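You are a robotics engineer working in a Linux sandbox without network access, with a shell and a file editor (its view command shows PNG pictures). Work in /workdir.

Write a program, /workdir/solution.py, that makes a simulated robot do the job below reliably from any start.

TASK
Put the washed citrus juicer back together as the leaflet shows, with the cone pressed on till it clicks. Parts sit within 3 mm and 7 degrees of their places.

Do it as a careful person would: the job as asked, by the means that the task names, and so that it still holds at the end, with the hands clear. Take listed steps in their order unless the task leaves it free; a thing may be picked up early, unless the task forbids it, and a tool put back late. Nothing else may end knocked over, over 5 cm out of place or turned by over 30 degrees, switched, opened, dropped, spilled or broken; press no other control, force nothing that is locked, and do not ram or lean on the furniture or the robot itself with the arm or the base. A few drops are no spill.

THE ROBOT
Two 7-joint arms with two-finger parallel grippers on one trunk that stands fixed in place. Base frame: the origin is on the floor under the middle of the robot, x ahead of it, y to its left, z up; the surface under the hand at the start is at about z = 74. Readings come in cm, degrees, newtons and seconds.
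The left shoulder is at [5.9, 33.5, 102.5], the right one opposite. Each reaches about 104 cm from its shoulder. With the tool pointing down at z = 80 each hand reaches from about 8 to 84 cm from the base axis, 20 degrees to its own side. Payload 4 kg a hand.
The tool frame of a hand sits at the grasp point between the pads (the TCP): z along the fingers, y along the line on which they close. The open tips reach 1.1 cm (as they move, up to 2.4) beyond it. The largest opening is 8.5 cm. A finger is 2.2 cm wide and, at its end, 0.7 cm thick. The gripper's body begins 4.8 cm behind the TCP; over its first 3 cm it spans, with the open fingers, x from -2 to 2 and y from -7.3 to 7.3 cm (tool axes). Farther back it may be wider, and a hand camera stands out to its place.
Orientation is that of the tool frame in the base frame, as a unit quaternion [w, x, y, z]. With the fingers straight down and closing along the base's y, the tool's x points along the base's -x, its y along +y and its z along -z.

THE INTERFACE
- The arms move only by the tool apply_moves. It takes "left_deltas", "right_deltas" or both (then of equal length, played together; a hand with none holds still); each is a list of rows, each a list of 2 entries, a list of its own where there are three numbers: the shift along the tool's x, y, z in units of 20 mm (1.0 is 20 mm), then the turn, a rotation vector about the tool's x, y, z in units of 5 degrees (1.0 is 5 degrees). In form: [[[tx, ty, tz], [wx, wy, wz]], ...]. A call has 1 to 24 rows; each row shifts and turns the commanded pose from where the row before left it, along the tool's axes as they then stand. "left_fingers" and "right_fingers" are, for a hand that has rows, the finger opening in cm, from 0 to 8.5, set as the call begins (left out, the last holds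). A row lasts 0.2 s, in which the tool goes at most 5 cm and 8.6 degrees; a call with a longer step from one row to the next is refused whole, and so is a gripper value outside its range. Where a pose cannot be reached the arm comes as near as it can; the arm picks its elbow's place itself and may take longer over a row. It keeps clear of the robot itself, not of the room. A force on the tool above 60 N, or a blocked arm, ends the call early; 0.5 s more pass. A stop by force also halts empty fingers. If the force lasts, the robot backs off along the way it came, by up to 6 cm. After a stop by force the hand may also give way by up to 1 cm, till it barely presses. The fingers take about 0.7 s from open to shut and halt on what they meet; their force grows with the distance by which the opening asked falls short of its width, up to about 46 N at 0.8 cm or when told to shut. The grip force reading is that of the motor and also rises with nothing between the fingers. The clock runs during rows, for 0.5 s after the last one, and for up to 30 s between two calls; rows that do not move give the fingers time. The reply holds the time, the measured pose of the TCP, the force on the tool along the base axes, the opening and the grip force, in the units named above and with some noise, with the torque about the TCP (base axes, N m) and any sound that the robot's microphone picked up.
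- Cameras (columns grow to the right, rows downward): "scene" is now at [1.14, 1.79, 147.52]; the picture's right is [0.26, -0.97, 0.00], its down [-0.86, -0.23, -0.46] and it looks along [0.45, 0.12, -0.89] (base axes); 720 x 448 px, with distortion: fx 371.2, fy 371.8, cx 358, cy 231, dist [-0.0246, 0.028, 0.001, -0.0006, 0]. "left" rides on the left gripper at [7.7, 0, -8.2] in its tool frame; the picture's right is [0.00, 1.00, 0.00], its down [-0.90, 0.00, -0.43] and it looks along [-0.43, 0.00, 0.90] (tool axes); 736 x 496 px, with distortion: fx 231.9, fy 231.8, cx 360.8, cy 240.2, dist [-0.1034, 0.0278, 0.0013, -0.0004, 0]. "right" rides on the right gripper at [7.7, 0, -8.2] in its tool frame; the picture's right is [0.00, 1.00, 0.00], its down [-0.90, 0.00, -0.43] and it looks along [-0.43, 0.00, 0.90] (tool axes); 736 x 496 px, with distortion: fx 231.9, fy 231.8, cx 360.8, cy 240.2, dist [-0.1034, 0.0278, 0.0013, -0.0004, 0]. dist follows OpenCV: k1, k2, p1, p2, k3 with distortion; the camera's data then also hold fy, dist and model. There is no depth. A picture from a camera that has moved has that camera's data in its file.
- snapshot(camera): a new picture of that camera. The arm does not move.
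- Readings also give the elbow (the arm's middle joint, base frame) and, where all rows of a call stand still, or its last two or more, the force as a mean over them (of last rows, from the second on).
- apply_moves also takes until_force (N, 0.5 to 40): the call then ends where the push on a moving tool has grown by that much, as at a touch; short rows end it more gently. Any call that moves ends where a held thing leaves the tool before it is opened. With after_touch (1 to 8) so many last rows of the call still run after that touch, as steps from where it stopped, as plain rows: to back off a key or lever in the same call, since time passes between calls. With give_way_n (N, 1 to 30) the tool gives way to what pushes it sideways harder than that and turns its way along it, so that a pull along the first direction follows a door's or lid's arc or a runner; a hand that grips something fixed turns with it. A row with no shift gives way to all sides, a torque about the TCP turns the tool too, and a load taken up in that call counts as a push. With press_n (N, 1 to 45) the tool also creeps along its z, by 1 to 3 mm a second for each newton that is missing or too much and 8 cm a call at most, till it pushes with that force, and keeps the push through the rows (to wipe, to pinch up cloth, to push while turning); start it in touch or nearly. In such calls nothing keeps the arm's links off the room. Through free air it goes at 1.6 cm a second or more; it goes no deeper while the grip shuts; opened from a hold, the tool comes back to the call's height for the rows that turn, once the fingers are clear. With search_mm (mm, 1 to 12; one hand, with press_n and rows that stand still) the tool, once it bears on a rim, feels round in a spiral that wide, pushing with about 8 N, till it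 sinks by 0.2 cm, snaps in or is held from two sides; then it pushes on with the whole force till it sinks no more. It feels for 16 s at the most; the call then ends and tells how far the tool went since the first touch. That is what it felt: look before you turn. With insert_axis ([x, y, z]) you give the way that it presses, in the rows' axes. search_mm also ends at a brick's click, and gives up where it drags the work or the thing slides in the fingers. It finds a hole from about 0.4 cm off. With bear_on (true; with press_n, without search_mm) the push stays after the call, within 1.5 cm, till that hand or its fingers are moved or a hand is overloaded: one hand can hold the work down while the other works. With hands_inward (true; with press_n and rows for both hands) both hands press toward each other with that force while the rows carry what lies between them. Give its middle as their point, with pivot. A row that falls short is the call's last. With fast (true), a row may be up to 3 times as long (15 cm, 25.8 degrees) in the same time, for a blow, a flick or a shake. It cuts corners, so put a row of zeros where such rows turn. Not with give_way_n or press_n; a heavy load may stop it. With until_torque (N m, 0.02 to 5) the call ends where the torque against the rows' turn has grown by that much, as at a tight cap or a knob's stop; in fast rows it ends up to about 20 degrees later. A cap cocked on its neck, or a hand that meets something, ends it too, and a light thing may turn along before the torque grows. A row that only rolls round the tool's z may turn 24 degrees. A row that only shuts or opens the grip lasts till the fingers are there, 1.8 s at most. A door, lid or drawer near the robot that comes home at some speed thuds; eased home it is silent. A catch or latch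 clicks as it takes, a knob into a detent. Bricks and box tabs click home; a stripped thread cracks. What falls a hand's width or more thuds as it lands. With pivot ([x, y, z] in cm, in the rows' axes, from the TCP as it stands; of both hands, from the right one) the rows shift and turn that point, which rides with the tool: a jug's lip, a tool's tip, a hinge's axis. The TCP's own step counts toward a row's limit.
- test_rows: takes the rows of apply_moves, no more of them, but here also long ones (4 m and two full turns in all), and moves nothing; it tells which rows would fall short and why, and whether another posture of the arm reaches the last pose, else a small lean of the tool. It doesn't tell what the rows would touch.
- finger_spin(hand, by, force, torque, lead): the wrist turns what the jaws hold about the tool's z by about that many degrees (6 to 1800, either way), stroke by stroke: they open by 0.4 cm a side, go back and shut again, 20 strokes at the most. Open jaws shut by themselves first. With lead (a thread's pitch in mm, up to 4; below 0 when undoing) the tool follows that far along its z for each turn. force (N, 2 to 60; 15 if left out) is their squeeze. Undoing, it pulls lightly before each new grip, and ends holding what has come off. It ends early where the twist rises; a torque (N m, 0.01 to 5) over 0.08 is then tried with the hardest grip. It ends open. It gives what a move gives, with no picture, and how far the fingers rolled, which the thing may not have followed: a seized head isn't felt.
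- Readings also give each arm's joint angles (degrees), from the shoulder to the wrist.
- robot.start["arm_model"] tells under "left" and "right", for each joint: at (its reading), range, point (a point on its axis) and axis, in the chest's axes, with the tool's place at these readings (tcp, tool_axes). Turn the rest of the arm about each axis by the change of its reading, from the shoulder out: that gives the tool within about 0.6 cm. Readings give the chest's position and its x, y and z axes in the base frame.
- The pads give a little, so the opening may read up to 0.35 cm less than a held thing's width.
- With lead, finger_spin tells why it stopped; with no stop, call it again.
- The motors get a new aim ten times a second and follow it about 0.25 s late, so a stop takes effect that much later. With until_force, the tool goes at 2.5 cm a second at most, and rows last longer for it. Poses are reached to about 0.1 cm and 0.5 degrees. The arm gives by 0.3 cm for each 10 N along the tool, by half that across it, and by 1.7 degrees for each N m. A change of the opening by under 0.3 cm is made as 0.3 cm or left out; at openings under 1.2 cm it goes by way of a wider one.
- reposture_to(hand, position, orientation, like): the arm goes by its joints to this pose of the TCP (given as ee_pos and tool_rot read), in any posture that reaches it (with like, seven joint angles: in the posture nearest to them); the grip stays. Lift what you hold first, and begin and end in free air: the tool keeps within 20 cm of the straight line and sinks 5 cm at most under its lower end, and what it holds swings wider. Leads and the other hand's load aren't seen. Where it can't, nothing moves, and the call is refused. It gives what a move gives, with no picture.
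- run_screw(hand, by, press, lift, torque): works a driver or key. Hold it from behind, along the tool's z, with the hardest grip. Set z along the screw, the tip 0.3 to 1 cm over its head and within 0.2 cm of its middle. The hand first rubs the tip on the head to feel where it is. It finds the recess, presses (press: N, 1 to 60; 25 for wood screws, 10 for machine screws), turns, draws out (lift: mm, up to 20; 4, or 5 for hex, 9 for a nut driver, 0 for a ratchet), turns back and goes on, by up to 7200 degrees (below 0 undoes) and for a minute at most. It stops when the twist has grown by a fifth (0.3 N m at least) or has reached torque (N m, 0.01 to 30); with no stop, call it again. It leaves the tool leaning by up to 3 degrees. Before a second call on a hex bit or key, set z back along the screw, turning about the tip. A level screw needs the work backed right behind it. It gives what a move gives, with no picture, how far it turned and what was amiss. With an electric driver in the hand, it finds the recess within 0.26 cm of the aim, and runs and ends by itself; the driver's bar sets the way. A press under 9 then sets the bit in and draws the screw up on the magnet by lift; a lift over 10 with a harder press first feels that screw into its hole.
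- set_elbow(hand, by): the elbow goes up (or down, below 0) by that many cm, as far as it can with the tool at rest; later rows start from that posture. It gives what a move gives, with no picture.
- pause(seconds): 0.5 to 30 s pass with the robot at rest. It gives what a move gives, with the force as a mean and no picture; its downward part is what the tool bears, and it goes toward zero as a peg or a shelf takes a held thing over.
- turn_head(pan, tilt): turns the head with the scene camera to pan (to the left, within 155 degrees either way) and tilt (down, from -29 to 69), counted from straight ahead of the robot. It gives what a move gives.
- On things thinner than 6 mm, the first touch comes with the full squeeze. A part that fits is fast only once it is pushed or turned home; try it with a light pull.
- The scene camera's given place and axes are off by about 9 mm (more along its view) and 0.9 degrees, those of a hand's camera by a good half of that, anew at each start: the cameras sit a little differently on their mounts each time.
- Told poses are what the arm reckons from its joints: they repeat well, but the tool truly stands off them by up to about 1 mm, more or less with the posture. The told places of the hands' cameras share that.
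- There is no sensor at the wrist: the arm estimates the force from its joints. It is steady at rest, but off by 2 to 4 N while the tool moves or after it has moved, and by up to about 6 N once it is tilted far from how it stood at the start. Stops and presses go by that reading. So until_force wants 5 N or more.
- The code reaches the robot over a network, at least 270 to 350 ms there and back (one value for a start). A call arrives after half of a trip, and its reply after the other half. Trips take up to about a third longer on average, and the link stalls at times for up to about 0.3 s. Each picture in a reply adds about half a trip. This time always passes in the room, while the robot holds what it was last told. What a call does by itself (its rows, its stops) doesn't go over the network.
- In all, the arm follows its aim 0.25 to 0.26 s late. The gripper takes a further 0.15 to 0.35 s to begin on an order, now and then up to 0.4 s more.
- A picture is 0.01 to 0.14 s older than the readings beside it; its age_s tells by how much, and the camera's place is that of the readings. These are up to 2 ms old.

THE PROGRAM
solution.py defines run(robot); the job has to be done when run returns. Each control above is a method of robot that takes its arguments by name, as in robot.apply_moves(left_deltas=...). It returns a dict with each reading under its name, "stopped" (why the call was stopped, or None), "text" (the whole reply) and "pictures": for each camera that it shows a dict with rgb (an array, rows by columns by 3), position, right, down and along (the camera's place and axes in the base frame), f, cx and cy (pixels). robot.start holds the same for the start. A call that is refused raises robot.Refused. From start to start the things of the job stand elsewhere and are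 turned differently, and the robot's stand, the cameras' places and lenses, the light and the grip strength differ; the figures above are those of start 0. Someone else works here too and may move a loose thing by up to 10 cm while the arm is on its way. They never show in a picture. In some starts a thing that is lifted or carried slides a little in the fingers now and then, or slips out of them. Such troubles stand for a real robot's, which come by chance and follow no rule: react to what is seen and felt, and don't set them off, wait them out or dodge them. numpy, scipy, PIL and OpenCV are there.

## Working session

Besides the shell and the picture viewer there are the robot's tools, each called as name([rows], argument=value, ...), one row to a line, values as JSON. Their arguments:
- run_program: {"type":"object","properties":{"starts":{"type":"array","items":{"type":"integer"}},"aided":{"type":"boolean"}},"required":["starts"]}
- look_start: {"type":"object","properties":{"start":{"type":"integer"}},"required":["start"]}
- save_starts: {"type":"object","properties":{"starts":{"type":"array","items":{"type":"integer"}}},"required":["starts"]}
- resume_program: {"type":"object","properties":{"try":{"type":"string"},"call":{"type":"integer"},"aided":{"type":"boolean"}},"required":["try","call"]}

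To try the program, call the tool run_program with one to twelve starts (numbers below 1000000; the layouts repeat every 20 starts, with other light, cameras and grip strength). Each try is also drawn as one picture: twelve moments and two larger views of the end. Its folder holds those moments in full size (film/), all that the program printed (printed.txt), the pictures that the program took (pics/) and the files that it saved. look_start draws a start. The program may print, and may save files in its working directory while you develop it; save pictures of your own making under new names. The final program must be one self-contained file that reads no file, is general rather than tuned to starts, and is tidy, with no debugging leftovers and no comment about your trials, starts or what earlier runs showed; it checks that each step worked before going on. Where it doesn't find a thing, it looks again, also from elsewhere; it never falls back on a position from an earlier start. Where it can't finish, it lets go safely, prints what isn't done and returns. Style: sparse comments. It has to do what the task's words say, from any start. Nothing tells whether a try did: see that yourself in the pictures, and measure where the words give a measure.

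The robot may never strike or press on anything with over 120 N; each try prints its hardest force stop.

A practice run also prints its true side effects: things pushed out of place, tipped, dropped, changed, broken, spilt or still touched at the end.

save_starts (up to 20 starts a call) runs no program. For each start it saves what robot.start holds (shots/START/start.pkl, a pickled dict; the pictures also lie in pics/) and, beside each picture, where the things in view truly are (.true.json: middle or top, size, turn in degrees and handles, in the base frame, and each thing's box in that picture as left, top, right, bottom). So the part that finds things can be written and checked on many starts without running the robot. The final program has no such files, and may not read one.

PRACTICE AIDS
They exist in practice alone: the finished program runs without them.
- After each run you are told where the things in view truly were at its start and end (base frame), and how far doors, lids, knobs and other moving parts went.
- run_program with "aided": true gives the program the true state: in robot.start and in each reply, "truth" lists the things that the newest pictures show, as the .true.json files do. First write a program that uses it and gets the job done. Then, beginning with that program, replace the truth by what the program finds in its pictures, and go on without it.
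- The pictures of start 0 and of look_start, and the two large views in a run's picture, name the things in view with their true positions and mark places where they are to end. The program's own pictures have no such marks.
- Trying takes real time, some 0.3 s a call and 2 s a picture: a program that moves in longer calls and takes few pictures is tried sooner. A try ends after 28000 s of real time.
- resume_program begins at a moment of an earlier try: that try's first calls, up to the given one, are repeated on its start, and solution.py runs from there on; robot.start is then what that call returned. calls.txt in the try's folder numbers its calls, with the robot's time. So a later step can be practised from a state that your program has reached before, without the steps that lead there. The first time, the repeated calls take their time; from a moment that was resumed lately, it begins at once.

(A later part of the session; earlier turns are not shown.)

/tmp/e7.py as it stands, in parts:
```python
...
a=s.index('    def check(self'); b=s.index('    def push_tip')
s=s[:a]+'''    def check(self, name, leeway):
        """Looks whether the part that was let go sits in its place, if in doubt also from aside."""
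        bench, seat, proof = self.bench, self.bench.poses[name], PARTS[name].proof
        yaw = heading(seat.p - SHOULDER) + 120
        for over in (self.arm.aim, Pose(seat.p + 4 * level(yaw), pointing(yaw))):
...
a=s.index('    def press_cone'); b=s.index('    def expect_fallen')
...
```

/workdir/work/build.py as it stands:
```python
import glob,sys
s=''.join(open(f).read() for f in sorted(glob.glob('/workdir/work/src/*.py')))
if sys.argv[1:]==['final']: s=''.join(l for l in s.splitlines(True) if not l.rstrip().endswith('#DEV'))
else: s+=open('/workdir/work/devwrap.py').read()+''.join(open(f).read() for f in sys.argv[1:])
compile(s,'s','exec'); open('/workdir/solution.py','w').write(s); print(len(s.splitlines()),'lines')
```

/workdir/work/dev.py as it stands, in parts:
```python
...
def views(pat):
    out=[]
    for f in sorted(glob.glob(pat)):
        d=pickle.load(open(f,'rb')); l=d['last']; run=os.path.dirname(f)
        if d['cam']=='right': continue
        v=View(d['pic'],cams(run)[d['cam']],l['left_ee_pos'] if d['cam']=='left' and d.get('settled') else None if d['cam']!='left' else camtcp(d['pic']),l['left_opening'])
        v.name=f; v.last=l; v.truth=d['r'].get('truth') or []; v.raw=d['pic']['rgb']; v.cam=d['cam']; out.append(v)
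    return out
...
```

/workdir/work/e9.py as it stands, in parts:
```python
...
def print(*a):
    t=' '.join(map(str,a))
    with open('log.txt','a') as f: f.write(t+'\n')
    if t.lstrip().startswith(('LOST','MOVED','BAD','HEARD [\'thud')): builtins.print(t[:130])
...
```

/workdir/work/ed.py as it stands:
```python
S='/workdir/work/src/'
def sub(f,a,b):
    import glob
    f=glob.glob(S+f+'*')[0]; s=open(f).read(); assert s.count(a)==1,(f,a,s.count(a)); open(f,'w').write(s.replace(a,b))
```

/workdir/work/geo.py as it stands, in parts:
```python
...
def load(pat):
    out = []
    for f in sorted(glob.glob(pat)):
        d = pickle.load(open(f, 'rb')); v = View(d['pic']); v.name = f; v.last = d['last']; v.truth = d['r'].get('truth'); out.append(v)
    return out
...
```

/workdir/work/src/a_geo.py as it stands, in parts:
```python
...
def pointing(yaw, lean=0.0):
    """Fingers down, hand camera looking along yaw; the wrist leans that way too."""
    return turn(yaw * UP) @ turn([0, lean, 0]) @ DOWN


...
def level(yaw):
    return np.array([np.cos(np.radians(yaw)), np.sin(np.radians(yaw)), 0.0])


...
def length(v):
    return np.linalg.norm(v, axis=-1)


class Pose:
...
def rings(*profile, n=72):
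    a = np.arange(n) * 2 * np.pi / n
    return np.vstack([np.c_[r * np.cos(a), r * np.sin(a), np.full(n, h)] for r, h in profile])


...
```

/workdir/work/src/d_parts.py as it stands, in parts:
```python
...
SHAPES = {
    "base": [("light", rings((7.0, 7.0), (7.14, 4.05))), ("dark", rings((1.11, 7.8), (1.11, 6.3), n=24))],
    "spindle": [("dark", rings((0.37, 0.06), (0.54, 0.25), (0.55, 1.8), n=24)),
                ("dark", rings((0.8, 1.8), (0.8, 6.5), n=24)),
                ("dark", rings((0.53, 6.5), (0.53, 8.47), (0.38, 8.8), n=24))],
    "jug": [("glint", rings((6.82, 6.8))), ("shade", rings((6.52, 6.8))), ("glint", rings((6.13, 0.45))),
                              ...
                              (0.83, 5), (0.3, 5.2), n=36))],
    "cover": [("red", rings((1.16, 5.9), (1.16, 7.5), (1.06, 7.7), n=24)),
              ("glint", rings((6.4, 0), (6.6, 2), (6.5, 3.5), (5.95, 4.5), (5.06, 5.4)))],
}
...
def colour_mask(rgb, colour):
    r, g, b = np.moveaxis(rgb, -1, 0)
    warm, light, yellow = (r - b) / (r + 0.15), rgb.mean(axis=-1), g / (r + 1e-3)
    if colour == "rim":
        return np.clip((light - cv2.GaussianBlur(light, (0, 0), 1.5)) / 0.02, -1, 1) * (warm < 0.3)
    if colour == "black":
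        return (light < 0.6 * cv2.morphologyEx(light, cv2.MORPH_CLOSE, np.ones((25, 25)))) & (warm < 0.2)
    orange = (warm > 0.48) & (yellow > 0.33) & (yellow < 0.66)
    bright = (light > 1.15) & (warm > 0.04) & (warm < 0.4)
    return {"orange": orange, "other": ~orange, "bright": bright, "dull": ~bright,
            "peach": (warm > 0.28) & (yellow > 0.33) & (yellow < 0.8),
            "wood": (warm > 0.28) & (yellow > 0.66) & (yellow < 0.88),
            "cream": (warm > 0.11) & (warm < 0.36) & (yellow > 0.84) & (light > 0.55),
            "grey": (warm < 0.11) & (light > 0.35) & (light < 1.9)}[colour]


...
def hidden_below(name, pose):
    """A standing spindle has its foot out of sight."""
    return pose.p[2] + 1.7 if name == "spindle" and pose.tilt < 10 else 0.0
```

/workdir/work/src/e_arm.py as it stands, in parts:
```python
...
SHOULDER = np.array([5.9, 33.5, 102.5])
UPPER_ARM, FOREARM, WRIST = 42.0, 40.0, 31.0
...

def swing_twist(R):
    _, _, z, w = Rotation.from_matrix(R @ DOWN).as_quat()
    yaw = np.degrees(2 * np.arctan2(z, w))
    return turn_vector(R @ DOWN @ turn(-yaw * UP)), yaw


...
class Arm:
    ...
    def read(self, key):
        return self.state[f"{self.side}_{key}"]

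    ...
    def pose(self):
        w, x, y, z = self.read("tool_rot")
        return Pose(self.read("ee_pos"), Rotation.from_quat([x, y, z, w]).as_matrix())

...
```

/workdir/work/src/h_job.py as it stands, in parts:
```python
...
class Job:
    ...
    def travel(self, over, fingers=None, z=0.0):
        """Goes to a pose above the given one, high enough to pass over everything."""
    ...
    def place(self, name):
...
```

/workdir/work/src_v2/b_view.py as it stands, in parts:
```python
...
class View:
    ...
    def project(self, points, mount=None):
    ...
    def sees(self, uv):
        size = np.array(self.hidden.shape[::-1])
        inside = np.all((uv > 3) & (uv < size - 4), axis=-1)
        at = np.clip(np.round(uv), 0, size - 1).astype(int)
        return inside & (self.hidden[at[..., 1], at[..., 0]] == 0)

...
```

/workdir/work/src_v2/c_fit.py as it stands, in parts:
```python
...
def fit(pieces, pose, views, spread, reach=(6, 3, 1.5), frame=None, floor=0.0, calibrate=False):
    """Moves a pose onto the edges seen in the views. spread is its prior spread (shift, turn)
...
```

```bash
cd /workdir/work/src; cat h_job.py
```

```text
# ---------------------------------------------------------------- the job

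ORDER = ["spindle", "jug", "strainer", "cone", "cover"]
GUIDES = {"spindle": "base", "jug": "base", "strainer": "base", "cone": "strainer", "cover": "strainer"}
PLAY = {"jug": 0.2, "strainer": 0.2, "cover": 0.3}
CLEARANCE = 1.8


class Job:
    def __init__(self, robot):
        self.robot = robot
        self.arm = Arm(robot, "left")
        self.bench = Bench()
        self.hand_camera, self.head_camera = (Camera(robot.start["pictures"][k]) for k in ("left", "scene"))
        self.name = None
        self.held = None
        self.clicked = False

    # ---- getting about

    def travel(self, over, fingers=None, z=0.0):
        """Goes to a pose above the given one, high enough to pass over everything."""
        arm = self.arm
        centres, radii = hand_spheres(arm.read("opening") if fingers is None else fingers)
        if arm.holding:
            load = self.held(body(self.name))
            centres, radii = np.vstack([centres, load]), np.r_[radii, np.zeros(len(load))]
        hang = max(np.max(radii - centres @ R[2]) for R in frames_between(arm.aim.R, over.R, 4))
        floor = self.bench.top(self.name if arm.holding else None) + CLEARANCE + hang
        arm.rise(floor)
        arm.move(Pose([*over.p[:2], max(floor, z)], over.R), 2.5 if arm.holding else 4.0, fingers)

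    def look(self):
        picture = self.robot.snapshot(camera="left")["pictures"]["left"]
        return View(picture, self.hand_camera, self.arm.pose.p, self.arm.read("opening"))

    def overview(self):
        return View(self.robot.snapshot(camera="scene")["pictures"]["scene"], self.head_camera)

    # ---- finding things

    def level_of(self, name):
        return TABLE + (PARTS[name].seat if name in self.bench.stacked else 0.4 * (name == "spindle"))

    def standing(self, name, pose):
        return pose.tilt < 4 and abs(pose.p[2] - self.level_of(name)) < 0.5

    def track(self, name, view, reach):
        """Refines a standing part's pose. One view can only confirm that of a stray part."""
        known = self.bench.poses[name]
        spread = [0.6, 0.6, 0.1, 0.7, 0.7, 4 * (name == "jug")]
        pose, (share,) = fit(SHAPES[name], known, [view], spread, reach, floor=hidden_below(name, known))
        note("   track", name, share, err(name, pose))  #DEV
        if self.standing(name, known):
            return pose if share > PARTS[name].proof else None
        return known if share > 0.75 * PARTS[name].proof and length(pose.p - known.p) < 0.9 else None

    def spot(self, name, view):
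        """A part's pose, if the view shows it near where it was or plainly elsewhere."""
        known = self.bench.poses.get(name)
        if known and not self.standing(name, known):
            return self.track(name, view, (8, 4, 2.5, 1.5))
        for score, pose in sightings(name, view, self.level_of(name), known):
            near = known is not None and length((pose.p - known.p)[:2]) < 4
            if score > (0.2 if near else 0.55):
                note("   spot", name, score, err(name, pose))  #DEV
                return pose
        return None

    def refresh(self, view):
        for name in ORDER:
            known = self.bench.poses.get(name)
            if name not in self.bench.stacked + [self.name] and (not known or length(known.p - view.hand.p) < 36):
                if pose := self.spot(name, view):
                    self.bench.put(name, pose)

    def hunt(self, name, place):
        """Looks at a place from four sides for a part that stands or lies there."""
        bench, views = self.bench, []
        height = max(TABLE + 22, bench.stack_top() + PARTS[name].height + 6)
        for roll in (60, 140, 220, 300):
            yaw = heading(np.r_[place, 0] - SHOULDER) + roll
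            with suppress(Stuck):
                self.travel(Pose(np.r_[place, 0] - 2 * level(yaw), pointing(yaw)), z=height)
                views.append(self.look())
        upright = sorted((found for view in views for found in sightings(name, view, self.level_of(name))),
                         key=lambda found: -found[0])
        if name in bench.stacked or len(views) < 2:
            return [pose for score, pose in upright[:1] if score > 0.5]
        on_top = [bench.seat(name, handle_heading(view, bench.seat(name).p)).shifted(0.4 * k * UP)
                  for k, view in enumerate(views)]
        return confirmed(name, views, [pose for _, pose in upright[:3]] + on_top + lumps(name, views, place))

    def guesses(self, name):
        """Poses that a part may have: the last one seen, then what other views suggest."""
        known = self.bench.poses.get(name)
        if known:
            yield known
            note("HUNT", name)  #DEV
            yield from self.hunt(name, known.p[:2])
        note("SEARCH", name)  #DEV
        self.travel(REST, z=REST.p[2])
        for _, pose in sightings(name, self.overview(), self.level_of(name))[:2]:
            yield pose
        for place in [(42, 12), (42, 38), (42, -10)]:
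            yield from self.hunt(name, place)

    def survey(self):
        other = Arm(self.robot, "right")
        other.rise(PARKED[2])
        other.move(Pose(PARKED, other.aim.R))
        self.arm.straighten()
        view = self.overview()
        for name in PARTS:
            for score, pose in sightings(name, view, self.level_of(name))[:1]:
                note("survey", name, score, err(name, pose))  #DEV
                self.bench.put(name, pose)
        for guess in self.guesses("base"):
            self.bench.put("base", guess)
            with suppress(Stuck):
                if self.calibrate() or self.calibrate():
                    self.bench.mark_patch()
                    return
        raise Unfinished("the motor base was not found")

    def calibrate(self):
        """Looks at the base from four sides to learn how the hand camera sits on its mount."""
        views = []
        for roll, back, height in [(40, 1, 16), (130, 4, 13), (220, -3, 18), (300, 2, 14)]:
            known = self.bench.poses["base"]
            yaw = heading(known.p - SHOULDER) + roll
            self.travel(Pose(known.p + back * level(yaw), pointing(yaw)), z=TABLE + height)
            views.append(self.look())
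            pose = self.spot("base", views[-1])
            if pose is None:
                return False
            self.bench.put("base", pose)
            if len(views) > 1 and length(pose.p - known.p) > 2.5:
                note("MOVED base")  #DEV
                return False
        pose, shares = fit(SHAPES["base"], pose, views, [1, 1, 0, 0, 0, 0], (16, 10, 6, 3, 1.5, 1.5), calibrate=True)
        note("calibrated", self.hand_camera.mount, shares, err("base", pose))  #DEV
        np.save("mount.npy", self.hand_camera.mount)  #DEV
        if min(shares) < 0.5:
            self.hand_camera.mount[:] = 0
            return False
        self.hand_camera.slack = 0.15
        self.bench.put("base", pose)
        for view in views:
            self.refresh(view)
        return True

    # ---- taking a part

    def reach_for(self, name):
        """Brings the open hand down around a part. Gives None if it is not there, False if it has to be redone."""
        arm, bench = self.arm, self.bench
        self.travel(*bench.plan_grip(name, arm.aim), TABLE + 21)
        view = self.look()
        pose = self.spot(name, view)
        if pose is None:
            return None
        bench.put(name, pose)
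        self.refresh(view)
        grip, _ = bench.plan_grip(name, arm.aim)
        self.travel(grip, z=arm.aim.p[2])
        if arm.move(grip.shifted(6 * UP), step=2.0, touch=10):
            return False
        closer = self.track(name, self.look(), (12, 6, 3, 1.5))
        if closer is None or length(closer.p - pose.p) > 1.5:
            return False
        bench.put(name, closer)
        grip = grip.shifted(closer.p - pose.p)
        touched = any(arm.move(grip.shifted(height * UP), step=1.0, touch=8) for height in (4.5, 0))
        if touched and arm.pose.p[2] > grip.p[2] + 0.6:
            note("TOUCHED", name, arm.pose.p - grip.p)  #DEV
            bench.failed.append(grip)
            return False
        last = self.track(name, self.look(), (6, 3, 1.5))
        return bool(last and length(last.p - closer.p) < 0.7)

    def pick(self, name):
        arm, bench, part = self.arm, self.bench, PARTS[name]
        for guess in self.guesses(name):
            bench.put(name, guess)
            for _ in range(3):
                there = self.reach_for(name)
                if there is not False:
                    break
                note("AGAIN", name)  #DEV
            if there:
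                break
        else:
            raise Unfinished(f"the {name} was not found")
        opening = arm.read("opening")
        arm.set_fingers(0)
        note("   shut", name, arm.read("opening"))  #DEV
        if abs(arm.read("opening") - part.width) > 0.25:
            bench.failed.append(arm.pose)
            arm.set_fingers(opening)
            raise Missed(f"the {name} did not lie right between the fingers")
        arm.holding = part.width
        self.held = arm.pose.inverse() @ bench.poses[name]
        self.held.p[1] -= self.held(part.pinch * UP)[1] + part.offset
        if name == "spindle" and bench.holder is None:
            bench.holder = bench.poses[name].p

    def measure_held(self, view):
        """Finds how the part lies in the fingers, allowing for a slide. Tells whether it was recognised."""
        pieces, pose = SHAPES[self.name], view.hand @ self.held
        pads = view.hand @ Pose([0, 0, PARTS[self.name].depth])
        firm, (share,) = fit(pieces, pose, [view], [0.12, 0.04, 0.12, 0.5, 0.7, 0.5], frame=pads)
        slides = [fit(pieces, pose.shifted(-drop * UP), [view], [0.3, 0.05, 0.4, 0.7, 3.0, 0.7], (12, 6, 3, 1.5), pads)
                  for drop in (0, -0.6, 0.6, 1.2, 1.8, 2.4)]
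        slid, (other,) = max(slides, key=lambda slide: slide[1])
        note("   held", self.name, share, err(self.name, firm), other, err(self.name, slid), "prior", err(self.name, pose))  #DEV
        recognised = max(share, other) > PARTS[self.name].proof
        if recognised:
            self.held = view.hand.inverse() @ (slid if other > share + 0.1 else firm)
        view.hide((view.hand @ self.held)(body(self.name)))
        return recognised

    # ---- putting it on the stack

    def find_stack(self, view):
        """Places the stack by the piece that guides the held part, if it is where it was."""
        guide = GUIDES[self.name]
        known = self.bench.poses[guide]
        pieces = SHAPES[guide] if self.name in ("spindle", "cone") else SHAPES[guide][:1]
        if self.name == "strainer":
            pieces = pieces + [("dark", points + PARTS["spindle"].seat * UP) for _, points in SHAPES["spindle"][1:]]
        pose, (share,) = fit(pieces, known, [view], [0.4, 0.4, 0.03, 0, 0, 0], (10, 6, 3, 1.5))
        note("   stack", guide, share, err(guide, pose), "shift", pose.p - known.p)  #DEV
        if share > 0.45 and length(pose.p - known.p) < 1.0:
            self.bench.put(guide, pose)
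            return True
        return False

    def line_up(self):
        """Carries the part over the stack and returns the hand's pose that seats it."""
        bench, name = self.bench, self.name
        mark = "strainer" if "strainer" in bench.stacked else "base"
        for guess in self.guesses(mark):
            bench.put(mark, guess)
            for _ in range(2):
                yaw = bench.plan_yaw(name, self.held, self.arm.aim)
                goal = bench.seat(name, yaw) @ self.held.inverse()
                self.travel(goal.shifted(PARTS[name].peek * level(heading(goal(self.held.p) - goal(LENS.p)))))
                view = self.look()
                self.measure_held(view)
                if self.find_stack(view):
                    return bench.seat(name, yaw) @ self.held.inverse()
                pose = self.spot(mark, view)
                if pose is None:
                    break
                note("MOVED stack")  #DEV
                bench.put(mark, pose)
        raise Unfinished("the juicer was not found again")

    def excess(self):
        """How far above its seat the held part is."""
        return (self.arm.pose @ self.held).p[2] - TABLE - PARTS[self.name].seat

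    def seated(self):
        """The strainer, held by its rim, can tip in the fingers, so the hand's height alone does not tell."""
        if abs(self.excess()) < 0.35 and self.name != "strainer":
            return True
        self.arm.send([STILL])
        return self.measure_held(self.look()) and abs(self.excess()) < 0.4

    def sink(self, goal):
        """Lowers the held part onto the stack till it bears on something."""
        arm, part = self.arm, PARTS[self.name]
        entry = self.bench.stack_top() + 0.3 - TABLE - part.seat
        stops = [h for h in (2.4, 1.9, 1.2, 0.5) if h < entry - 0.4 and part.radius > 5]
        touched = arm.lower(goal, self.held.p, [entry + 0.45, entry, *stops, -0.9])
        note("   sink", touched, self.excess(), (arm.pose.p - goal.p)[:2], arm.read("wrist_force"))  #DEV
        if not touched:
            raise Missed("the part met nothing to sit on")

    def twist(self, angle, **options):
        """Turns the held part about the vertical while pressing it down."""
        arm, count = self.arm, int(abs(angle) / 3) + 2
        arm.press([[[0, 0, 0], (arm.pose.R[2] * angle / count / 5).tolist()]] * count,
                  pivot=self.held.p.tolist(), **options)
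        note("   twist", angle, self.excess(), swing_twist(arm.pose.R)[1], str(arm.state["stopped"])[:40])  #DEV

    def key_spindle(self):
        """Turns the hexagon till it drops in and bears, then back to the middle of its play."""
        cylinders, axis = self.bench.cylinders("spindle"), self.bench.poses["base"].p
        way = min((1, -1), key=lambda w: self.bench.effort(self.arm.aim.turned(66 * w * UP, axis), 2, cylinders, False))
        first, sunk = self.arm.pose, max(self.excess() - 0.4, 0.4)
        for _ in range(6):
            self.twist(way * 24, press_n=10, until_torque=0.15)
            if self.excess() < sunk or angle_between(self.arm.pose, first) > 62:
                break
        self.twist(-5 * way, press_n=14)
        if 0.3 < self.excess() < sunk:
            self.twist(-3 * way, press_n=18)
            self.twist(3 * way, press_n=18)

    def place(self, name):
        arm = self.arm
        goal = self.line_up()
        arm.sounds = ""
        self.sink(goal)
        if name == "spindle":
            self.key_spindle()
        seated = self.seated()
        if not seated and name != "strainer":
            arm.press([STILL] * 2, press_n=9, search_mm=4)
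            note("FEEL", name, self.excess(), str(arm.state["stopped"])[25:90])  #DEV
            if name == "spindle":
                self.key_spindle()
            seated = self.seated()
        if not seated:
            raise Missed(f"the {name} did not go down to its seat")
        self.bench.put(name, self.bench.seat(name, heading((arm.pose @ self.held).R[:, 0])))
        arm.set_fingers(PARTS[name].width + 1.4)

    def fit_on_stack(self, name, view, give=0.0):
        """Fits a part near its seat; with give it may also be raised and tilted."""
        seat = self.bench.poses[name]
        spread = [0.3, 0.3, give, 7 * give, 7 * give, 4 * (name == "jug")]
        pose, (share,) = fit(SHAPES[name], seat, [view], spread, (10, 6, 3, 1.5) if give else (6, 3, 1.5),
                             floor=hidden_below(name, seat))
        note("   on stack" if not give else "   loose", name, share, err(name, pose))  #DEV
        return pose, share

    def off_axis(self, name, pose, view):
        """Notes where a part sits relative to the spindle's axis, and tells how far from it that is."""
        bench = self.bench
        centre = "cone" if "cone" in bench.stacked else "spindle"
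        found, share = self.fit_on_stack(centre, view)
        bench.put(centre, found if share > 0.3 else pose)
        bench.poses[name] = pose
        note("   off", name, (pose.p - bench.poses[centre].p)[:2])  #DEV
        return length((pose.p - bench.poses[centre].p)[:2])

    def check(self, name, leeway):
        """Looks whether the part that was let go sits in its place, if in doubt also from aside."""
        bench, seat, proof = self.bench, self.bench.poses[name], PARTS[name].proof
        yaw = heading(seat.p - SHOULDER) + 120
        for over in (self.arm.aim, Pose(seat.p + 4 * level(yaw), pointing(yaw))):
            self.travel(over)
            view = self.look()
            (pose, share), (loose, better) = self.fit_on_stack(name, view), self.fit_on_stack(name, view, 0.3)
            if better > max(share + 0.12, proof) and loose.p[2] > seat.p[2] + 0.3 + leeway:
                bench.put(name, loose)
                raise Missed(f"the {name} sits too high")
            if share > proof and (name not in PLAY or self.off_axis(name, pose, view) < PLAY[name] + leeway):
                note("check", name)  #DEV
                bench.stacked.append(name)
                bench.put(name, pose)
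                return
            note("DOUBT", name)  #DEV
        raise Missed(f"the {name} is not seen in its place")

    def push_tip(self):
        """Pushes on the cone's tip with shut fingers, harder and harder till it clicks."""
        arm, bench = self.arm, self.bench
        tip = np.r_[bench.poses["cone"].p[:2], bench.stack_top() + finger_reach(0)]
        hand = Pose(tip, pointing(heading(tip - SHOULDER) + 180))
        self.travel(hand, 0)
        if arm.move(hand.shifted(-0.9 * UP), step=0.4, touch=7) and abs(arm.pose.p[2] - tip[2]) < 0.6:
            idle = arm.read("wrist_force")[2] - 2
            for _ in range(12):
                push = arm.read("wrist_force")[2] - idle
                if "snap" in arm.sounds or push > 50 or arm.pose.p[2] < tip[2] - 1:
                    break
                drift = (arm.pose.p - tip) * (1, 1, 0)
                goal = arm.aim.shifted(-0.6 * drift - UP * np.clip((54 - push) / 25, 0.15, 0.35))
                rows, arm.aim = arm.rows_to(goal, 0.12), goal
                if arm.send(rows):
                    break
                note("   press", arm.pose.p - tip, arm.read("wrist_force"), arm.sounds)  #DEV
        arm.move(hand.shifted(2 * UP), step=1.0)
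        return "snap" in arm.sounds

    def press_cone(self):
        self.clicked = self.push_tip()
        if not self.clicked:
            note("NO CLICK")  #DEV
            for pose in self.hunt("strainer", self.bench.poses["strainer"].p[:2]):
                self.bench.put("strainer", pose)
            self.clicked = self.push_tip()
        if not self.clicked:
            raise Unfinished("the cone did not click")

    def expect_fallen(self, name):
        """Takes a part that has left the fingers to be right below them, on the table or on the stack."""
        bench, place = self.bench, (self.arm.pose @ self.held).p[:2]
        over_stack = length(place - bench.poses["base"].p[:2]) < PARTS["base"].radius + PARTS[name].radius - 1
        bench.put(name, Pose([*place, bench.stack_top() if over_stack else self.level_of(name)]))
        self.arm.take(self.robot.pause(seconds=2))

    def add(self, name):
        self.name, self.bench.failed = name, []
        reason, leeway = "", 0.0
        for _ in range(8):
            try:
                if not self.arm.holding:
                    self.pick(name)
                self.place(name)
                return self.check(name, leeway)
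            except Dropped:
                reason = f"the {name} slipped from the fingers"
                note("DROPPED", name, self.arm.pose.p, self.arm.sounds)  #DEV
                self.expect_fallen(name)
            except Missed as miss:
                reason, leeway = str(miss), 0.1
                note("MISSED", name, reason)  #DEV
                if isinstance(miss, Stuck):
                    self.bench.failed.append(miss.goal)
                    self.arm.straighten()
        raise Unfinished(reason)

    def withdraw(self):
        """Sets down what is still held where it was taken from, and moves the hand clear."""
        arm = self.arm
        if arm.holding:
            with suppress(Missed, self.robot.Refused):
                back = self.bench.poses[self.name] @ self.held.inverse()
                self.travel(back)
                arm.move(back.shifted(-UP), step=0.5, touch=7)
                arm.set_fingers(PARTS[self.name].width + 1.4)
        with suppress(Missed, self.robot.Refused):
            self.travel(REST, z=REST.p[2])


def run(robot):
    job = Job(robot)
    try:
        job.survey()
        for name in ORDER:
            job.add(name)
            if name == "cone":
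                job.press_cone()
    except (Missed, Unfinished, robot.Refused) as reason:
        print(f"Stopped: {reason}.")
    job.withdraw()
    left = [name for name in ORDER if name not in job.bench.stacked]
    if left:
        print("Not in place:", ", ".join(left) + ".")
    if not job.clicked:
        print("The cone is not pressed home.")
```

```bash
cd /workdir; cat work/devwrap.py; echo ------; cat work/x3.py; echo -----; cat work/x4.py; echo ----; cat work/res.py; echo ---; cat work/t33.py; ls tries 2>/dev/null | tail; ls
```

```text
import pickle, builtins, time, traceback
KEY = dict(base='motor', spindle='drive', jug='juice jug', strainer='strainer', cone='cone', cover='dust cover')
TR = {}; SPY = []
def fmt(a):
    if isinstance(a, (str, bool, type(None), np.bool_)): return str(a)
    a = np.asarray(a, float)
    return '%.2f' % a if a.ndim == 0 else '[' + ' '.join('%.2f' % v for v in a.ravel()) + ']'
def note(*a):
    t = ' '.join(fmt(x) for x in a)
    with open('log.txt', 'a') as f: f.write('%3d %5.1f %s\n' % (SPY[0].n, SPY[0].last['t'], t))
    if t[:3].isupper() and t[0] != ' ': builtins.print(t[:110])
def err(name, pose):
    t = TR.get(name)
    if not t: return ''
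    c = pose([1.35 * (name == 'jug'), 0, PARTS[name].height / 2])
    return 'e' + fmt(c - t['centre']) + 't%.1f/%d' % (pose.tilt, t['tilt'])
class Spy:
    def __init__(s, r): s.r = r; s.start = s.last = r.start; s.Refused = r.Refused; s.n = 0; s.calls = 0
    def __getattr__(s, k):
        def call(**kw):
            r = getattr(s.r, k)(**kw); s.calls += 1
            if k == 'snapshot':
                s.n += 1; TR.clear()
                for t in r.get('truth') or []:
                    for n, w in KEY.items():
                        if w in t['name']: TR[n] = t
                cam = kw['camera']; tag = [f.name for f in traceback.extract_stack()][-3]
                pickle.dump(dict(pic=r['pictures'][cam], r={a: b for a, b in r.items() if a != 'pictures'}, cam=cam, settled=True, call=s.calls,
                                 last={a: b for a, b in s.last.items() if a != 'pictures'}), open(f'snap_{s.n:02d}_{tag}.pkl', 'wb'))
            else:
                s.last = r
                if r.get('heard'): note('   heard', str(r['heard']))
            return r
        return call
_run = run
def run(robot):
    SPY[:] = [Spy(robot)]; t = time.process_time()
    _run(SPY[0])
    note('end cpu', time.process_time() - t, 'calls', SPY[0].calls)
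------

_place = Job.place; DONE = set()
def place(job, name):
    arm, bench = job.arm, job.bench
    if name in DONE: return _place(job, name)
    DONE.add(name); b = bench.poses['base'].p; home = bench.poses[name].p
    mode = int(round(b[0] / 3)) % 3; k = int(b[1] * 10) % 7
    def drop(at, height, lean=0):
        job.travel(arm.aim); hand = arm.aim.turned(lean * arm.aim.R[:, 1], arm.aim.p)
        pts = (hand @ job.held)(body(name)); c = (hand @ job.held)(middle(name))
        goal = hand.shifted([at[0] - c[0], at[1] - c[1], TABLE + height - pts[:, 2].min()])
        job.travel(goal); arm.move(goal, step=1.5, touch=5); arm.set_fingers(PARTS[name].width + 1.4); raise Dropped
    if name == 'spindle':
        if mode == 0: drop(home + 1.0 * level(k * 50), 3.5)
        if mode == 1: drop(b + 3.2 * level(k * 50), 7.5, 12)
        if mode == 2: drop((home + b) / 2 + 9 * level(heading(home - b) + 90), 9, 5)
    if name == 'jug' and mode == 0: drop(b + 0.7 * level(k * 50), 7.3)
    if name == 'strainer' and mode == 1: drop(b + 0.45 * level(k * 50), 12.9)
    if name == 'cover' and mode == 2: drop(b + 1.0 * level(k * 50), 15.3)
    return _place(job, name)
Job.place = place
-----

_check = Job.check
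def check(job, name, leeway):
    _check(job, name, leeway)
    if name in PLAY:
        import copy
        keep = dict(job.bench.poses); seat = keep[name]; yaw = heading(seat.p - SHOULDER) + 120
        job.travel(Pose(seat.p + 4 * level(yaw), pointing(yaw))); view = job.look()
        pose, share = job.fit_on_stack(name, view); loose, better = job.fit_on_stack(name, view, 0.3)
        c, s2 = job.fit_on_stack('cone' if name == 'cover' else 'spindle', view)
        note('   aside', name, share, better, loose.p[2] - seat.p[2], s2, (pose.p - c.p)[:2])
        job.bench.poses = keep
Job.check = check
----
# end state from the last aided snapshot of each run
import sys,glob,pickle,numpy as np
KEY=dict(base='motor',spindle='drive',jug='juice jug',strainer='strainer',cone='cone',cover='dust cover')
Z=dict(spindle=84.6,jug=83.6,strainer=87.5,cone=89.3,cover=91.2)
for run in sorted(sum((glob.glob('/workdir/runs/'+p) for p in sys.argv[1:]),[]),key=lambda r:(r.split('/')[-1][:3],int(r.split('start')[-1]))):
    T={}
    for f in sorted(glob.glob(run+'/snap*'),key=lambda f:int(f.split('snap_')[1].split('_')[0]))[-3:]:
        for t in pickle.load(open(f,'rb'))['r'].get('truth') or []:
            for n,w in KEY.items():
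                if w in t['name']: T[n]=t
    o=[]
    for n in Z:
        if n not in T or 'base' not in T: o.append(n[:3]+' ?'); continue
        c=np.array(T[n]['centre'])-np.r_[T['base']['centre'][:2],Z[n]]
        if n=='jug': c[:2]-=1.35*np.array([np.cos(np.radians(T[n]['yaw'])),np.sin(np.radians(T[n]['yaw']))])
        o.append('%s %.2f%s%s'%(n[:3],np.hypot(*c[:2]),' dz%.1f'%c[2] if abs(c[2])>.05 else '',' t%d'%T[n]['tilt'] if T[n]['tilt'] else '')+(' hex%+d'%((T[n]['yaw']-T['base']['yaw']+30)%60-30) if n=='spindle' else ''))
    L=open(run+'/log.txt').read()
    print(run.split('/')[-1],' | '.join(o),'snap' if 'heard snap' in L else 'NOSNAP')
---
exec(open('/workdir/work/dev.py').read())
V=[]
for run in sorted(glob.glob('runs/021_*')+glob.glob('runs/030_*')):
    for f in sorted(glob.glob(run+'/snap*'),key=lambda s:int(s.split('snap_')[1][:2]))[-7:]:
        v=views(f)[0]
        t=true(v,'cover')
        if t is None or v.cam!='left' or t.t['tilt']>0 or length(t.p-v.hand.p)>24: continue
        if t.p[2]<75: t.p[2]=74; v.kind='table'
        elif abs(t.p[2]-87.35)<.06: t.p[2]=87.4; v.kind='stack'
        else: continue
        v.red,v.glint; del v.raw,v.rgb,v.light; v.t=t; V.append(v)
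print(len(V))
def shape(x):
    return [("red",rings((x[0],x[1]),(x[2],x[3]-.15),(x[2]-x[4],x[3]),n=24)),("glint",rings((x[5],0),(x[6],2),(x[7],3.5),(x[8],4.5),(x[9],5.4)))]
x=np.array([1.16,5.9,1.16,7.7,.1,6.4,6.6,6.5,5.95,5.06]); x0=x.copy()
for it,w in enumerate((4,3,2,2)):
    M=[match_edges(v,shape(x)[:1 if v.kind=='stack' else 2],v.t,w,0) for v in V]
    def res(y):
        out=[]; S=shape(y)
        for v,(s,e,n,real,ch) in zip(V,M):
            for c,pts in S:
                k=real&(ch==c)
                if k.any():
                    uv=v.project(v.t(pts)); out.append((uv@n[k].T).max(0)-(e[k]*n[k]).sum(1))
        return np.r_[np.concatenate(out),(y-x0)*8]
    x=least_squares(res,x,loss='soft_l1',f_scale=.7,max_nfev=8,diff_step=3e-3).x; print(x,np.median(abs(res(x))),np.median(abs(res(x0))))
for tag,S in (('old',SHAPES['cover']),('new',shape(x)),('knob',shape(x)[:1])):
    for kind in ('table','stack'):
        E=[]
        for v in V:
            if v.kind==kind:
                p,(s,)=fit(S,v.t,[v],[.3,.3,0,0,0,0]); E.append(np.r_[fwd(v,p.p-v.t.p)[:2],s])
        stat(tag+' '+kind,E)
pics
runs
shots
solution.py
start0
work
```

```bash
cd /workdir; cp -r work/src work/src_v3; cat > work/u6.py <<'EOF'
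exec(open('/workdir/work/ed.py').read())
sub('d','''    "cover": [("red", rings((1.16, 5.9), (1.16, 7.5), (1.06, 7.7), n=24)),
              ("glint", rings((6.4, 0), (6.6, 2), (6.5, 3.5), (5.95, 4.5), (5.06, 5.4)))],''',
'''    "cover": [("red", rings((1.03, 5.7), (1.2, 7.56), (1.11, 7.72), n=24)),
              ("glint", rings((6.32, 0), (6.6, 2), (6.46, 3.5), (5.95, 4.5), (5.21, 5.4)))],''')
sub('d','(warm > 0.04) & (warm < 0.4)','(warm > -0.04) & (warm < 0.4)')
sub('h','''        pose, (share,) = fit(SHAPES[name], seat, [view], spread, (10, 6, 3, 1.5) if give else (6, 3, 1.5),
                             floor=hidden_below(name, seat))''',
'''        pieces = SHAPES[name][:1] if name == "cover" and not give else SHAPES[name]
        pose, (share,) = fit(pieces, seat, [view], spread, (10, 6, 3, 1.5) if give else (6, 3, 1.5),
                             floor=hidden_below(name, seat))''')
sub('e','''def swing_twist(R):''','''def within_reach(place):
    """The nearest place at that height that the hand reaches with its fingers down."""
    out = (place - SHOULDER) * (1, 1, 0)
    limit = np.sqrt(71 ** 2 - (place[2] + WRIST - SHOULDER[2]) ** 2)
    return place - out * max(1 - limit / length(out), 0)


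def swing_twist(R):''')
sub('h','''                self.travel(Pose(np.r_[place, 0] - 2 * level(yaw), pointing(yaw)), z=height)''',
'''                self.travel(Pose(within_reach(np.r_[place, height] - 2 * level(yaw)), pointing(yaw)), z=height)''')
EOF
python work/u6.py; python work/build.py; cat work/dev.py; ls runs | tail -12; grep -h "loose cover\|on stack cover" runs/030*/log.txt | head -40
```

```text
1269 lines
import sys,glob,pickle,json,os
def note(*a): pass
for f in sorted(glob.glob('/workdir/work/src/*.py')): exec(compile(open(f).read(),f,'exec'))
np.set_printoptions(precision=2,suppress=True,linewidth=170)
KEY=dict(base='motor',spindle='drive',jug='juice jug',strainer='strainer',cone='cone',cover='dust cover',holder='holder')
def qm(q): return Rotation.from_quat([q[1],q[2],q[3],q[0]]).as_matrix()
_c={}
def cams(run):
    if run not in _c:
        d={}
        for c in ('left','scene'):
            j=json.load(open(f'{run}/pics/000_{c}.json')); j['rgb']=cv2.imread(f'{run}/pics/000_{c}.png')[...,::-1]
            d[c]=Camera(j)
        if os.path.exists(run+'/mount.npy'): d['left'].mount[:]=np.load(run+'/mount.npy')
        _c[run]=d
    return _c[run]
def camtcp(pic): return (Pose(pic['position'],np.array([pic[k] for k in ('right','down','along')]).T)@LENS.inverse()).p
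def views(pat):
    out=[]
    for f in sorted(glob.glob(pat)):
        d=pickle.load(open(f,'rb')); l=d['last']; run=os.path.dirname(f)
        if d['cam']=='right': continue
        v=View(d['pic'],cams(run)[d['cam']],l['left_ee_pos'] if d['cam']=='left' and d.get('settled') else None if d['cam']!='left' else camtcp(d['pic']),l['left_opening'])
        v.name=f; v.last=l; v.truth=d['r'].get('truth') or []; v.raw=d['pic']['rgb']; v.cam=d['cam']; out.append(v)
    return out
HH=dict(base=7.8,spindle=8.8,jug=6.8,strainer=3.0,cone=5.2,cover=7.7,holder=2.0)
def true(v,name):
    t=[t for t in v.truth if KEY[name] in t['name']]
    if not t: return None
    t=t[0]; c=np.array(t['centre'],float); c[2]-=HH[name]/2
    if abs(c[2]-74)<0.11: c[2]=74
    if name=='jug': c-=1.35*level(t['yaw'])
    p=Pose(c,turn(t['yaw']*UP)); p.t=t; return p
def draw(v,items,size=460,g=0.7,box=None,mask=False,label=''):
    im=(255*(np.asarray(v.raw)/255)**g).astype(np.uint8)[...,::-1].copy()
    if mask: im[v.hidden>0]=im[v.hidden>0]//2+np.array([0,60,0],np.uint8)
    P=[]
    for pieces,pose in items:
        for ch,pts in pieces: P.append(outline(v,pose,pts,70)[1])
    if box is None:
        al=np.clip(np.vstack(P),0,[735,495]); c=(al.max(0)+al.min(0))/2; h=(al.max(0)-al.min(0)).max()/2+10
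    else: c=np.array(box[:2],float); h=box[2]
    s=size/(2*h); M=np.array([[s,0,size/2-s*c[0]],[0,s,size/2-s*c[1]]])
    im=cv2.warpAffine(im,M,(size,size),flags=cv2.INTER_CUBIC)
    cols=[(0,255,0),(255,0,0),(0,0,255),(255,255,0),(255,0,255),(0,255,255)]
    for k,uv in enumerate(P):
        for u in uv@M[:,:2].T+M[:,2]:
            if abs(u).max()<3000: cv2.circle(im,tuple(np.round(u*16).astype(int)),14,cols[k%6],-1,cv2.LINE_AA,4)
    cv2.putText(im,(v.name.split('/')[-2][-7:]+' '+v.name.split('/')[-1][5:-4]+' '+label),(4,14),0,0.45,(0,255,255),1)
    return im
def tile(ims,cols,out):
    H=max(i.shape[0] for i in ims); W=max(i.shape[1] for i in ims)
    M=np.zeros((H*((len(ims)+cols-1)//cols),W*cols,3),np.uint8)
    for k,i in enumerate(ims): M[k//cols*H:k//cols*H+i.shape[0],k%cols*W:k%cols*W+i.shape[1]]=i
    cv2.imwrite(out,M)
RUNS=[r for r in sorted(glob.glob('/workdir/runs/01[01]_start*')) if not r.endswith(('t1','t10'))]
def heldname(v):
    o=v.last['left_opening']
    for n in ORDER:
        if abs(o-PARTS[n].width)<0.15: return n
def lineups(name,pat='runs/01[2-9]_*/snap*line_up.pkl'):
    return [v for v in views(pat) if v.cam=='left' and heldname(v)==name and true(v,name) is not None]
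def fwd(v,e):
    y=swing_twist(v.hand.R)[1]; return np.array([e@level(y),e@level(y+90),e[2]])
def mid(name,p): return p([0,0,PARTS[name].height/2])
def stat(tag,E):
    E=np.array(E); print(f'{tag:28s} n={len(E)} mean',E.mean(0),'sd',E.std(0),'min',E.min(0),'max',E.max(0))
def iviews(pat):
    for f in sorted(glob.glob(pat)): yield from views(f)
def fmt(a): return '%.2f'%a
def err(*a): return ''
028_start0
029_start0
030_start66
030_start70
030_start72
030_start73
030_start74
030_start75
030_start76
030_start77
030_start78
030_start79
 33 267.4    on stack cover 0.68 e[-0.02 0.12 0.05]t0.0/0
 33 267.4    loose cover 0.76 e[0.01 0.11 0.12]t0.3/0
 34 270.6    on stack cover 0.50 e[0.03 0.09 0.05]t0.0/0
 34 270.6    loose cover 0.66 e[0.04 0.00 -0.02]t2.8/0
 41 334.9    on stack cover 0.53 e[0.02 -0.09 0.05]t0.0/0
 41 334.9    loose cover 0.63 e[0.04 -0.11 -0.03]t1.1/0
 42 342.1    on stack cover 0.57 e[0.04 -0.03 0.05]t0.0/0
 42 342.1    loose cover 0.61 e[0.06 -0.10 -0.12]t2.7/0
 43 344.1    on stack cover 0.66 e[0.04 -0.01 0.05]t0.0/0
 43 344.1    loose cover 0.66 e[0.06 -0.07 -0.15]t2.8/0
 35 277.3    on stack cover 0.69 e[-0.09 0.08 0.05]t0.0/0
 35 277.3    loose cover 0.70 e[-0.06 0.06 -0.01]t1.6/0
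 36 280.5    on stack cover 0.48 e[-0.02 0.06 0.05]t0.0/0
 36 280.5    loose cover 0.69 e[-0.04 -0.02 -0.01]t3.0/0
 33 257.2    on stack cover 0.63 e[-0.09 0.01 0.05]t0.0/0
 33 257.2    loose cover 0.63 e[-0.09 -0.17 0.23]t2.0/0
 34 260.4    on stack cover 0.55 e[-0.08 0.03 0.05]t0.0/0
 34 260.4    loose cover 0.64 e[-0.05 -0.10 0.02]t3.2/0
 33 263.4    on stack cover 0.75 e[-0.08 0.05 0.05]t0.0/0
 33 263.4    loose cover 0.74 e[-0.03 0.02 -0.04]t2.3/0
 34 266.9    on stack cover 0.63 e[-0.02 0.03 0.05]t0.0/0
 34 266.9    loose cover 0.70 e[-0.00 -0.08 -0.07]t3.3/0
 33 278.0    on stack cover 0.61 e[-0.05 0.14 0.05]t0.0/0
 33 278.0    loose cover 0.68 e[-0.05 0.15 -0.05]t1.4/0
 34 281.5    on stack cover 0.35 e[0.04 -0.08 0.05]t0.0/0
 34 281.5    loose cover 0.69 e[0.05 0.05 -0.05]t2.6/0
 38 292.6    on stack cover 0.67 e[-0.05 0.01 0.05]t0.0/0
 38 292.6    loose cover 0.60 e[-0.10 0.03 -0.05]t0.8/0
 39 296.0    on stack cover 0.39 e[0.06 -0.28 0.05]t0.0/0
 39 296.0    loose cover 0.63 e[0.03 -0.16 0.17]t3.5/0
 33 274.0    on stack cover 0.61 e[-0.01 -0.00 0.05]t0.0/0
 33 274.0    loose cover 0.65 e[-0.05 0.02 -0.17]t2.3/0
 34 277.1    on stack cover 0.35 e[-0.00 -0.22 0.05]t0.0/0
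 34 277.1    loose cover 0.71 e[-0.01 -0.12 0.08]t3.2/0
 34 296.2    on stack cover 0.32 e[0.10 0.06 0.05]t0.0/0
 34 296.2    loose cover 0.77 e[0.12 0.03 -0.04]t3.0/0
 35 301.2    on stack cover 0.38 e[0.05 -0.21 0.05]t0.0/0
 35 301.2    loose cover 0.69 e[0.02 -0.12 0.09]t3.9/0
 48 380.5    on stack cover 0.63 e[-0.08 0.08 0.05]t0.0/0
 48 380.5    loose cover 0.69 e[-0.28 -0.06 -0.34]t1.7/0
```

View /workdir/start0/pics/000_scene.png

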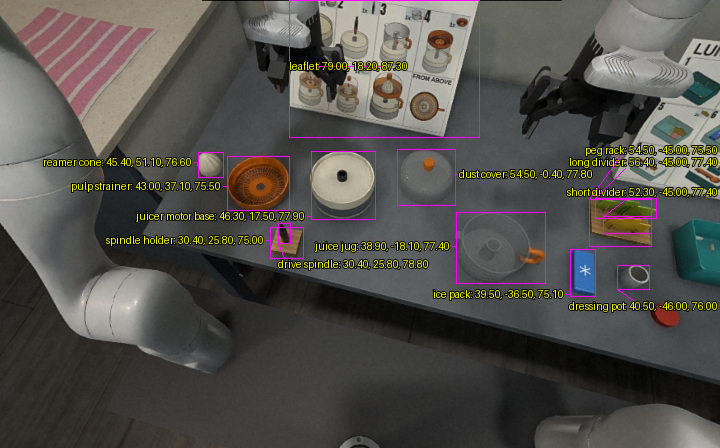

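```bash
cd /workdir; ls runs/030_start70 | head -80; ls shots | head -30; cat shots/3/pics/000_scene.true.json | head -c 3000; python -m pyflakes --version; python -m pycodestyle --version
```

```text
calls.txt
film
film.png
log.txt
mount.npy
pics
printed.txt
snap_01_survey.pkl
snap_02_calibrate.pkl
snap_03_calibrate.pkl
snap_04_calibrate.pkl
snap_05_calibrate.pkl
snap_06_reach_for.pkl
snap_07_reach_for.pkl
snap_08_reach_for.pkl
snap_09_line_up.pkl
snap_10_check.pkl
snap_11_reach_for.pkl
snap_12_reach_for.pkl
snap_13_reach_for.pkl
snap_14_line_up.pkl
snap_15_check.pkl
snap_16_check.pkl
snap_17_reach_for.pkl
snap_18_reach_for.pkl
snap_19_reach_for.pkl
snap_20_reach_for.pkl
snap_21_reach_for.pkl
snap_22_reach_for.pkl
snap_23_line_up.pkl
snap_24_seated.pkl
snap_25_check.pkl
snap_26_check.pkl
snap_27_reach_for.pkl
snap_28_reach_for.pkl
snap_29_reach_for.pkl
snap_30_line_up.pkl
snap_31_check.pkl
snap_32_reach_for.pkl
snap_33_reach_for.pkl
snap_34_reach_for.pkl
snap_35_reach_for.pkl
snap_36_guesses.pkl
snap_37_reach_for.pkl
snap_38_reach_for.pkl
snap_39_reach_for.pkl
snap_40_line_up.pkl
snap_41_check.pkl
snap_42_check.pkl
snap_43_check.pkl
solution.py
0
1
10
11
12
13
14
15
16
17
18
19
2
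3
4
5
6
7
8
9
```

```bash
cd /workdir; python - <<'EOF'
import cv2,glob,json,numpy as np
ims=[]
for run in sorted(glob.glob('runs/030_*'))[:6]:
    import pickle
    d=pickle.load(open(run+'/snap_01_survey.pkl','rb'))
    im=np.asarray(d['pic']['rgb'])[...,::-1]
    t=[t for t in d['r'].get('truth') or [] if 'leaflet' in t['name']]
    print(run,[ (x['name'],x['box'],x['centre'],x['yaw']) for x in t],[(x['name'],x['yaw']) for x in d['r']['truth'] if 'motor' in x['name']])
EOF
ls work/*.png; ls pics | head; cat runs/030_start70/printed.txt | head -40
```

```text
runs/030_start66 [] [('juicer motor base', -180.0)]
runs/030_start70 [] [('juicer motor base', -113.0)]
runs/030_start72 [] [('juicer motor base', -113.0)]
work/a.png
work/b.png
work/c.png
work/m0.png
work/m1.png
work/m2.png
work/m3.png
work/m4.png
work/o.png
DROPPED strainer [47.78 39.23 89.66] 
AGAIN cover
HUNT cover
SEARCH cover
DOUBT coverTraceback (most recent call last):
  File "<stdin>", line 8, in <module>
KeyError: 'box'
```

View /workdir/runs/030_start70/film.png

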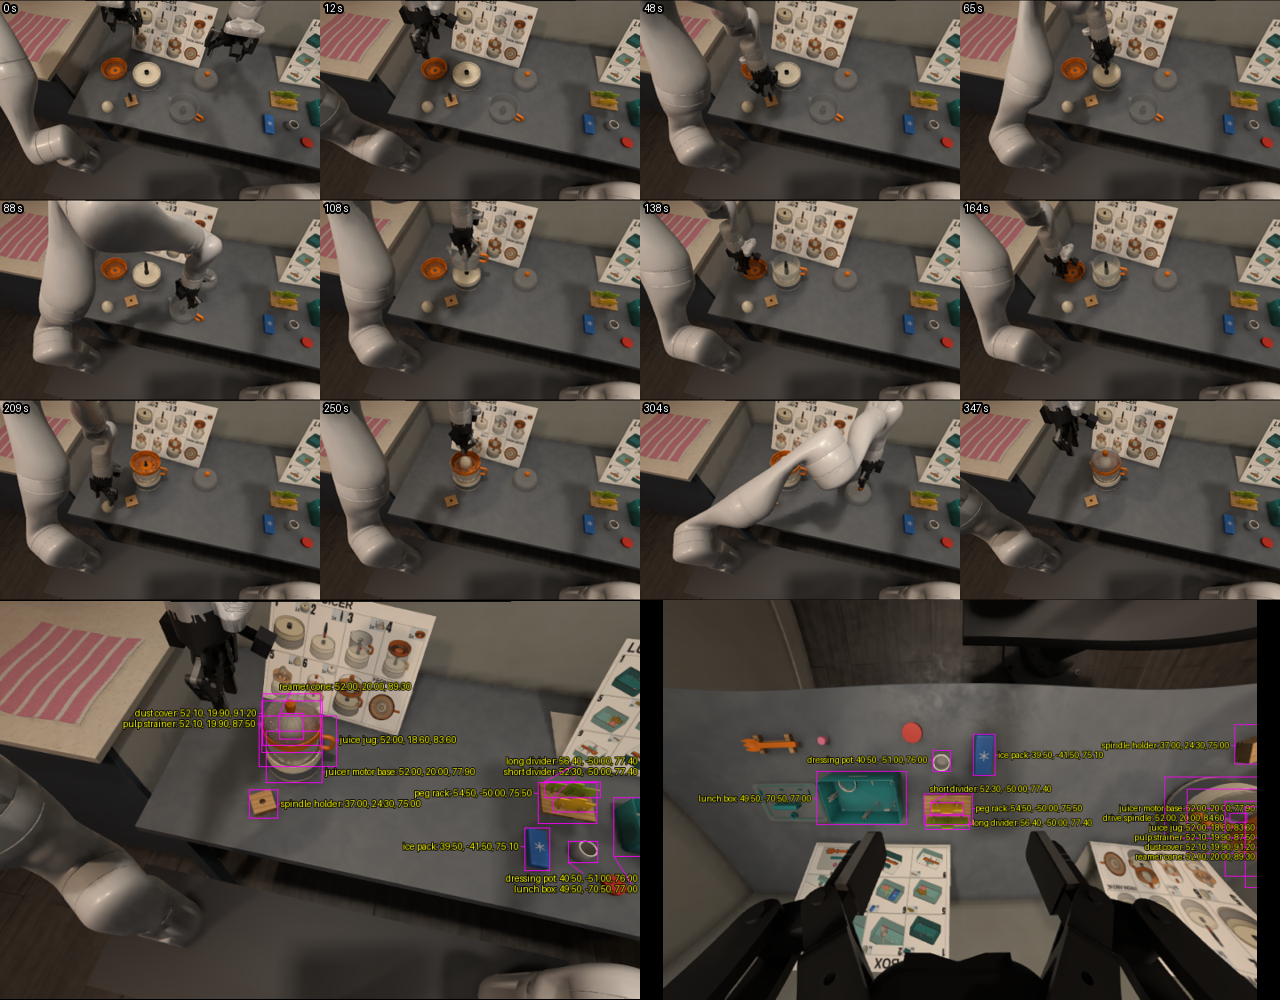

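```bash
cd /workdir; cat > work/t35.py <<'EOF'
exec(open('/workdir/work/dev.py').read())
best=[]
for run in sorted(glob.glob('runs/030_*'))+sorted(glob.glob('runs/021_*')):
    for f in glob.glob(run+'/snap*'):
        d=pickle.load(open(f,'rb'))
        t=[t for t in d['r'].get('truth') or [] if 'leaflet' in t['name']]
        if t:
            v=views(f)
            if not v: continue
            v=v[0]; t=t[0]
            c=np.array(t['centre']); uv=v.project(c)
            dist=length(c-v.pose().p)
            if v.sees(uv): best.append((v.focal[0]/dist,f,uv,t))
best.sort(key=lambda b:-b[0])
for b in best[:6]: print(b)
ims=[]
for s,f,uv,t in best[:2]:
    v=views(f)[0]; ims.append(cv2.resize(np.asarray(v.raw)[...,::-1],None,fx=1.5,fy=1.5,interpolation=cv2.INTER_CUBIC))
cv2.imwrite('work/a.png',np.vstack([i[:744,:1080] for i in ims]))
EOF
python work/t35.py; ls runs | head -20
```

```text
(np.float64(11.218638871493843), 'runs/021_start69/snap_22_check.pkl', array([549.46, 209.98]), {'name': 'leaflet', 'centre': [72.8, 9.1, 87.3], 'size': [42.0, 19.3, 26.5], 'yaw': -76.0, 'tilt': 0, 'foot_top_z': [74.0, 100.5]})
(np.float64(9.444684315821254), 'runs/021_start69/snap_21_line_up.pkl', array([619.12, 130.26]), {'name': 'leaflet', 'centre': [72.8, 9.1, 87.3], 'size': [42.0, 19.3, 26.5], 'yaw': -76.0, 'tilt': 0, 'foot_top_z': [74.0, 100.5]})
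(np.float64(8.675102219739333), 'runs/021_start68/snap_30_check.pkl', array([189.05,  56.64]), {'name': 'leaflet', 'centre': [67.9, 21.1, 87.3], 'size': [42.0, 19.3, 26.5], 'yaw': -87.0, 'tilt': 0, 'foot_top_z': [74.0, 100.5]})
(np.float64(7.986858837681719), 'runs/021_start68/snap_02_calibrate.pkl', array([336.27, 440.79]), {'name': 'leaflet', 'centre': [67.9, 21.1, 87.3], 'size': [42.0, 19.3, 26.5], 'yaw': -87.0, 'tilt': 0, 'foot_top_z': [74.0, 100.5]})
(np.float64(7.752698867332172), 'runs/021_start66/snap_39_line_up.pkl', array([710.14, 248.25]), {'name': 'leaflet', 'centre': [71.6, -2.7, 87.3], 'size': [42.0, 19.3, 26.5], 'yaw': -88.0, 'tilt': 0, 'foot_top_z': [74.0, 100.5]})
(np.float64(7.712264022008576), 'runs/030_start76/snap_34_reach_for.pkl', array([ 19.81, 135.99]), {'name': 'leaflet', 'centre': [70.8, 13.1, 87.3], 'size': [42.0, 19.3, 26.5], 'yaw': -91.0, 'tilt': 0, 'foot_top_z': [74.0, 100.5]})
002_start0
003_start2
004_start0
005_start0
006_start0
007_start0
008_start0
009_start0
010_start1
010_start2
010_start3
010_start4
011_start10
011_start5
011_start6
011_start7
011_start8
011_start9
012_start0
013_start1
```

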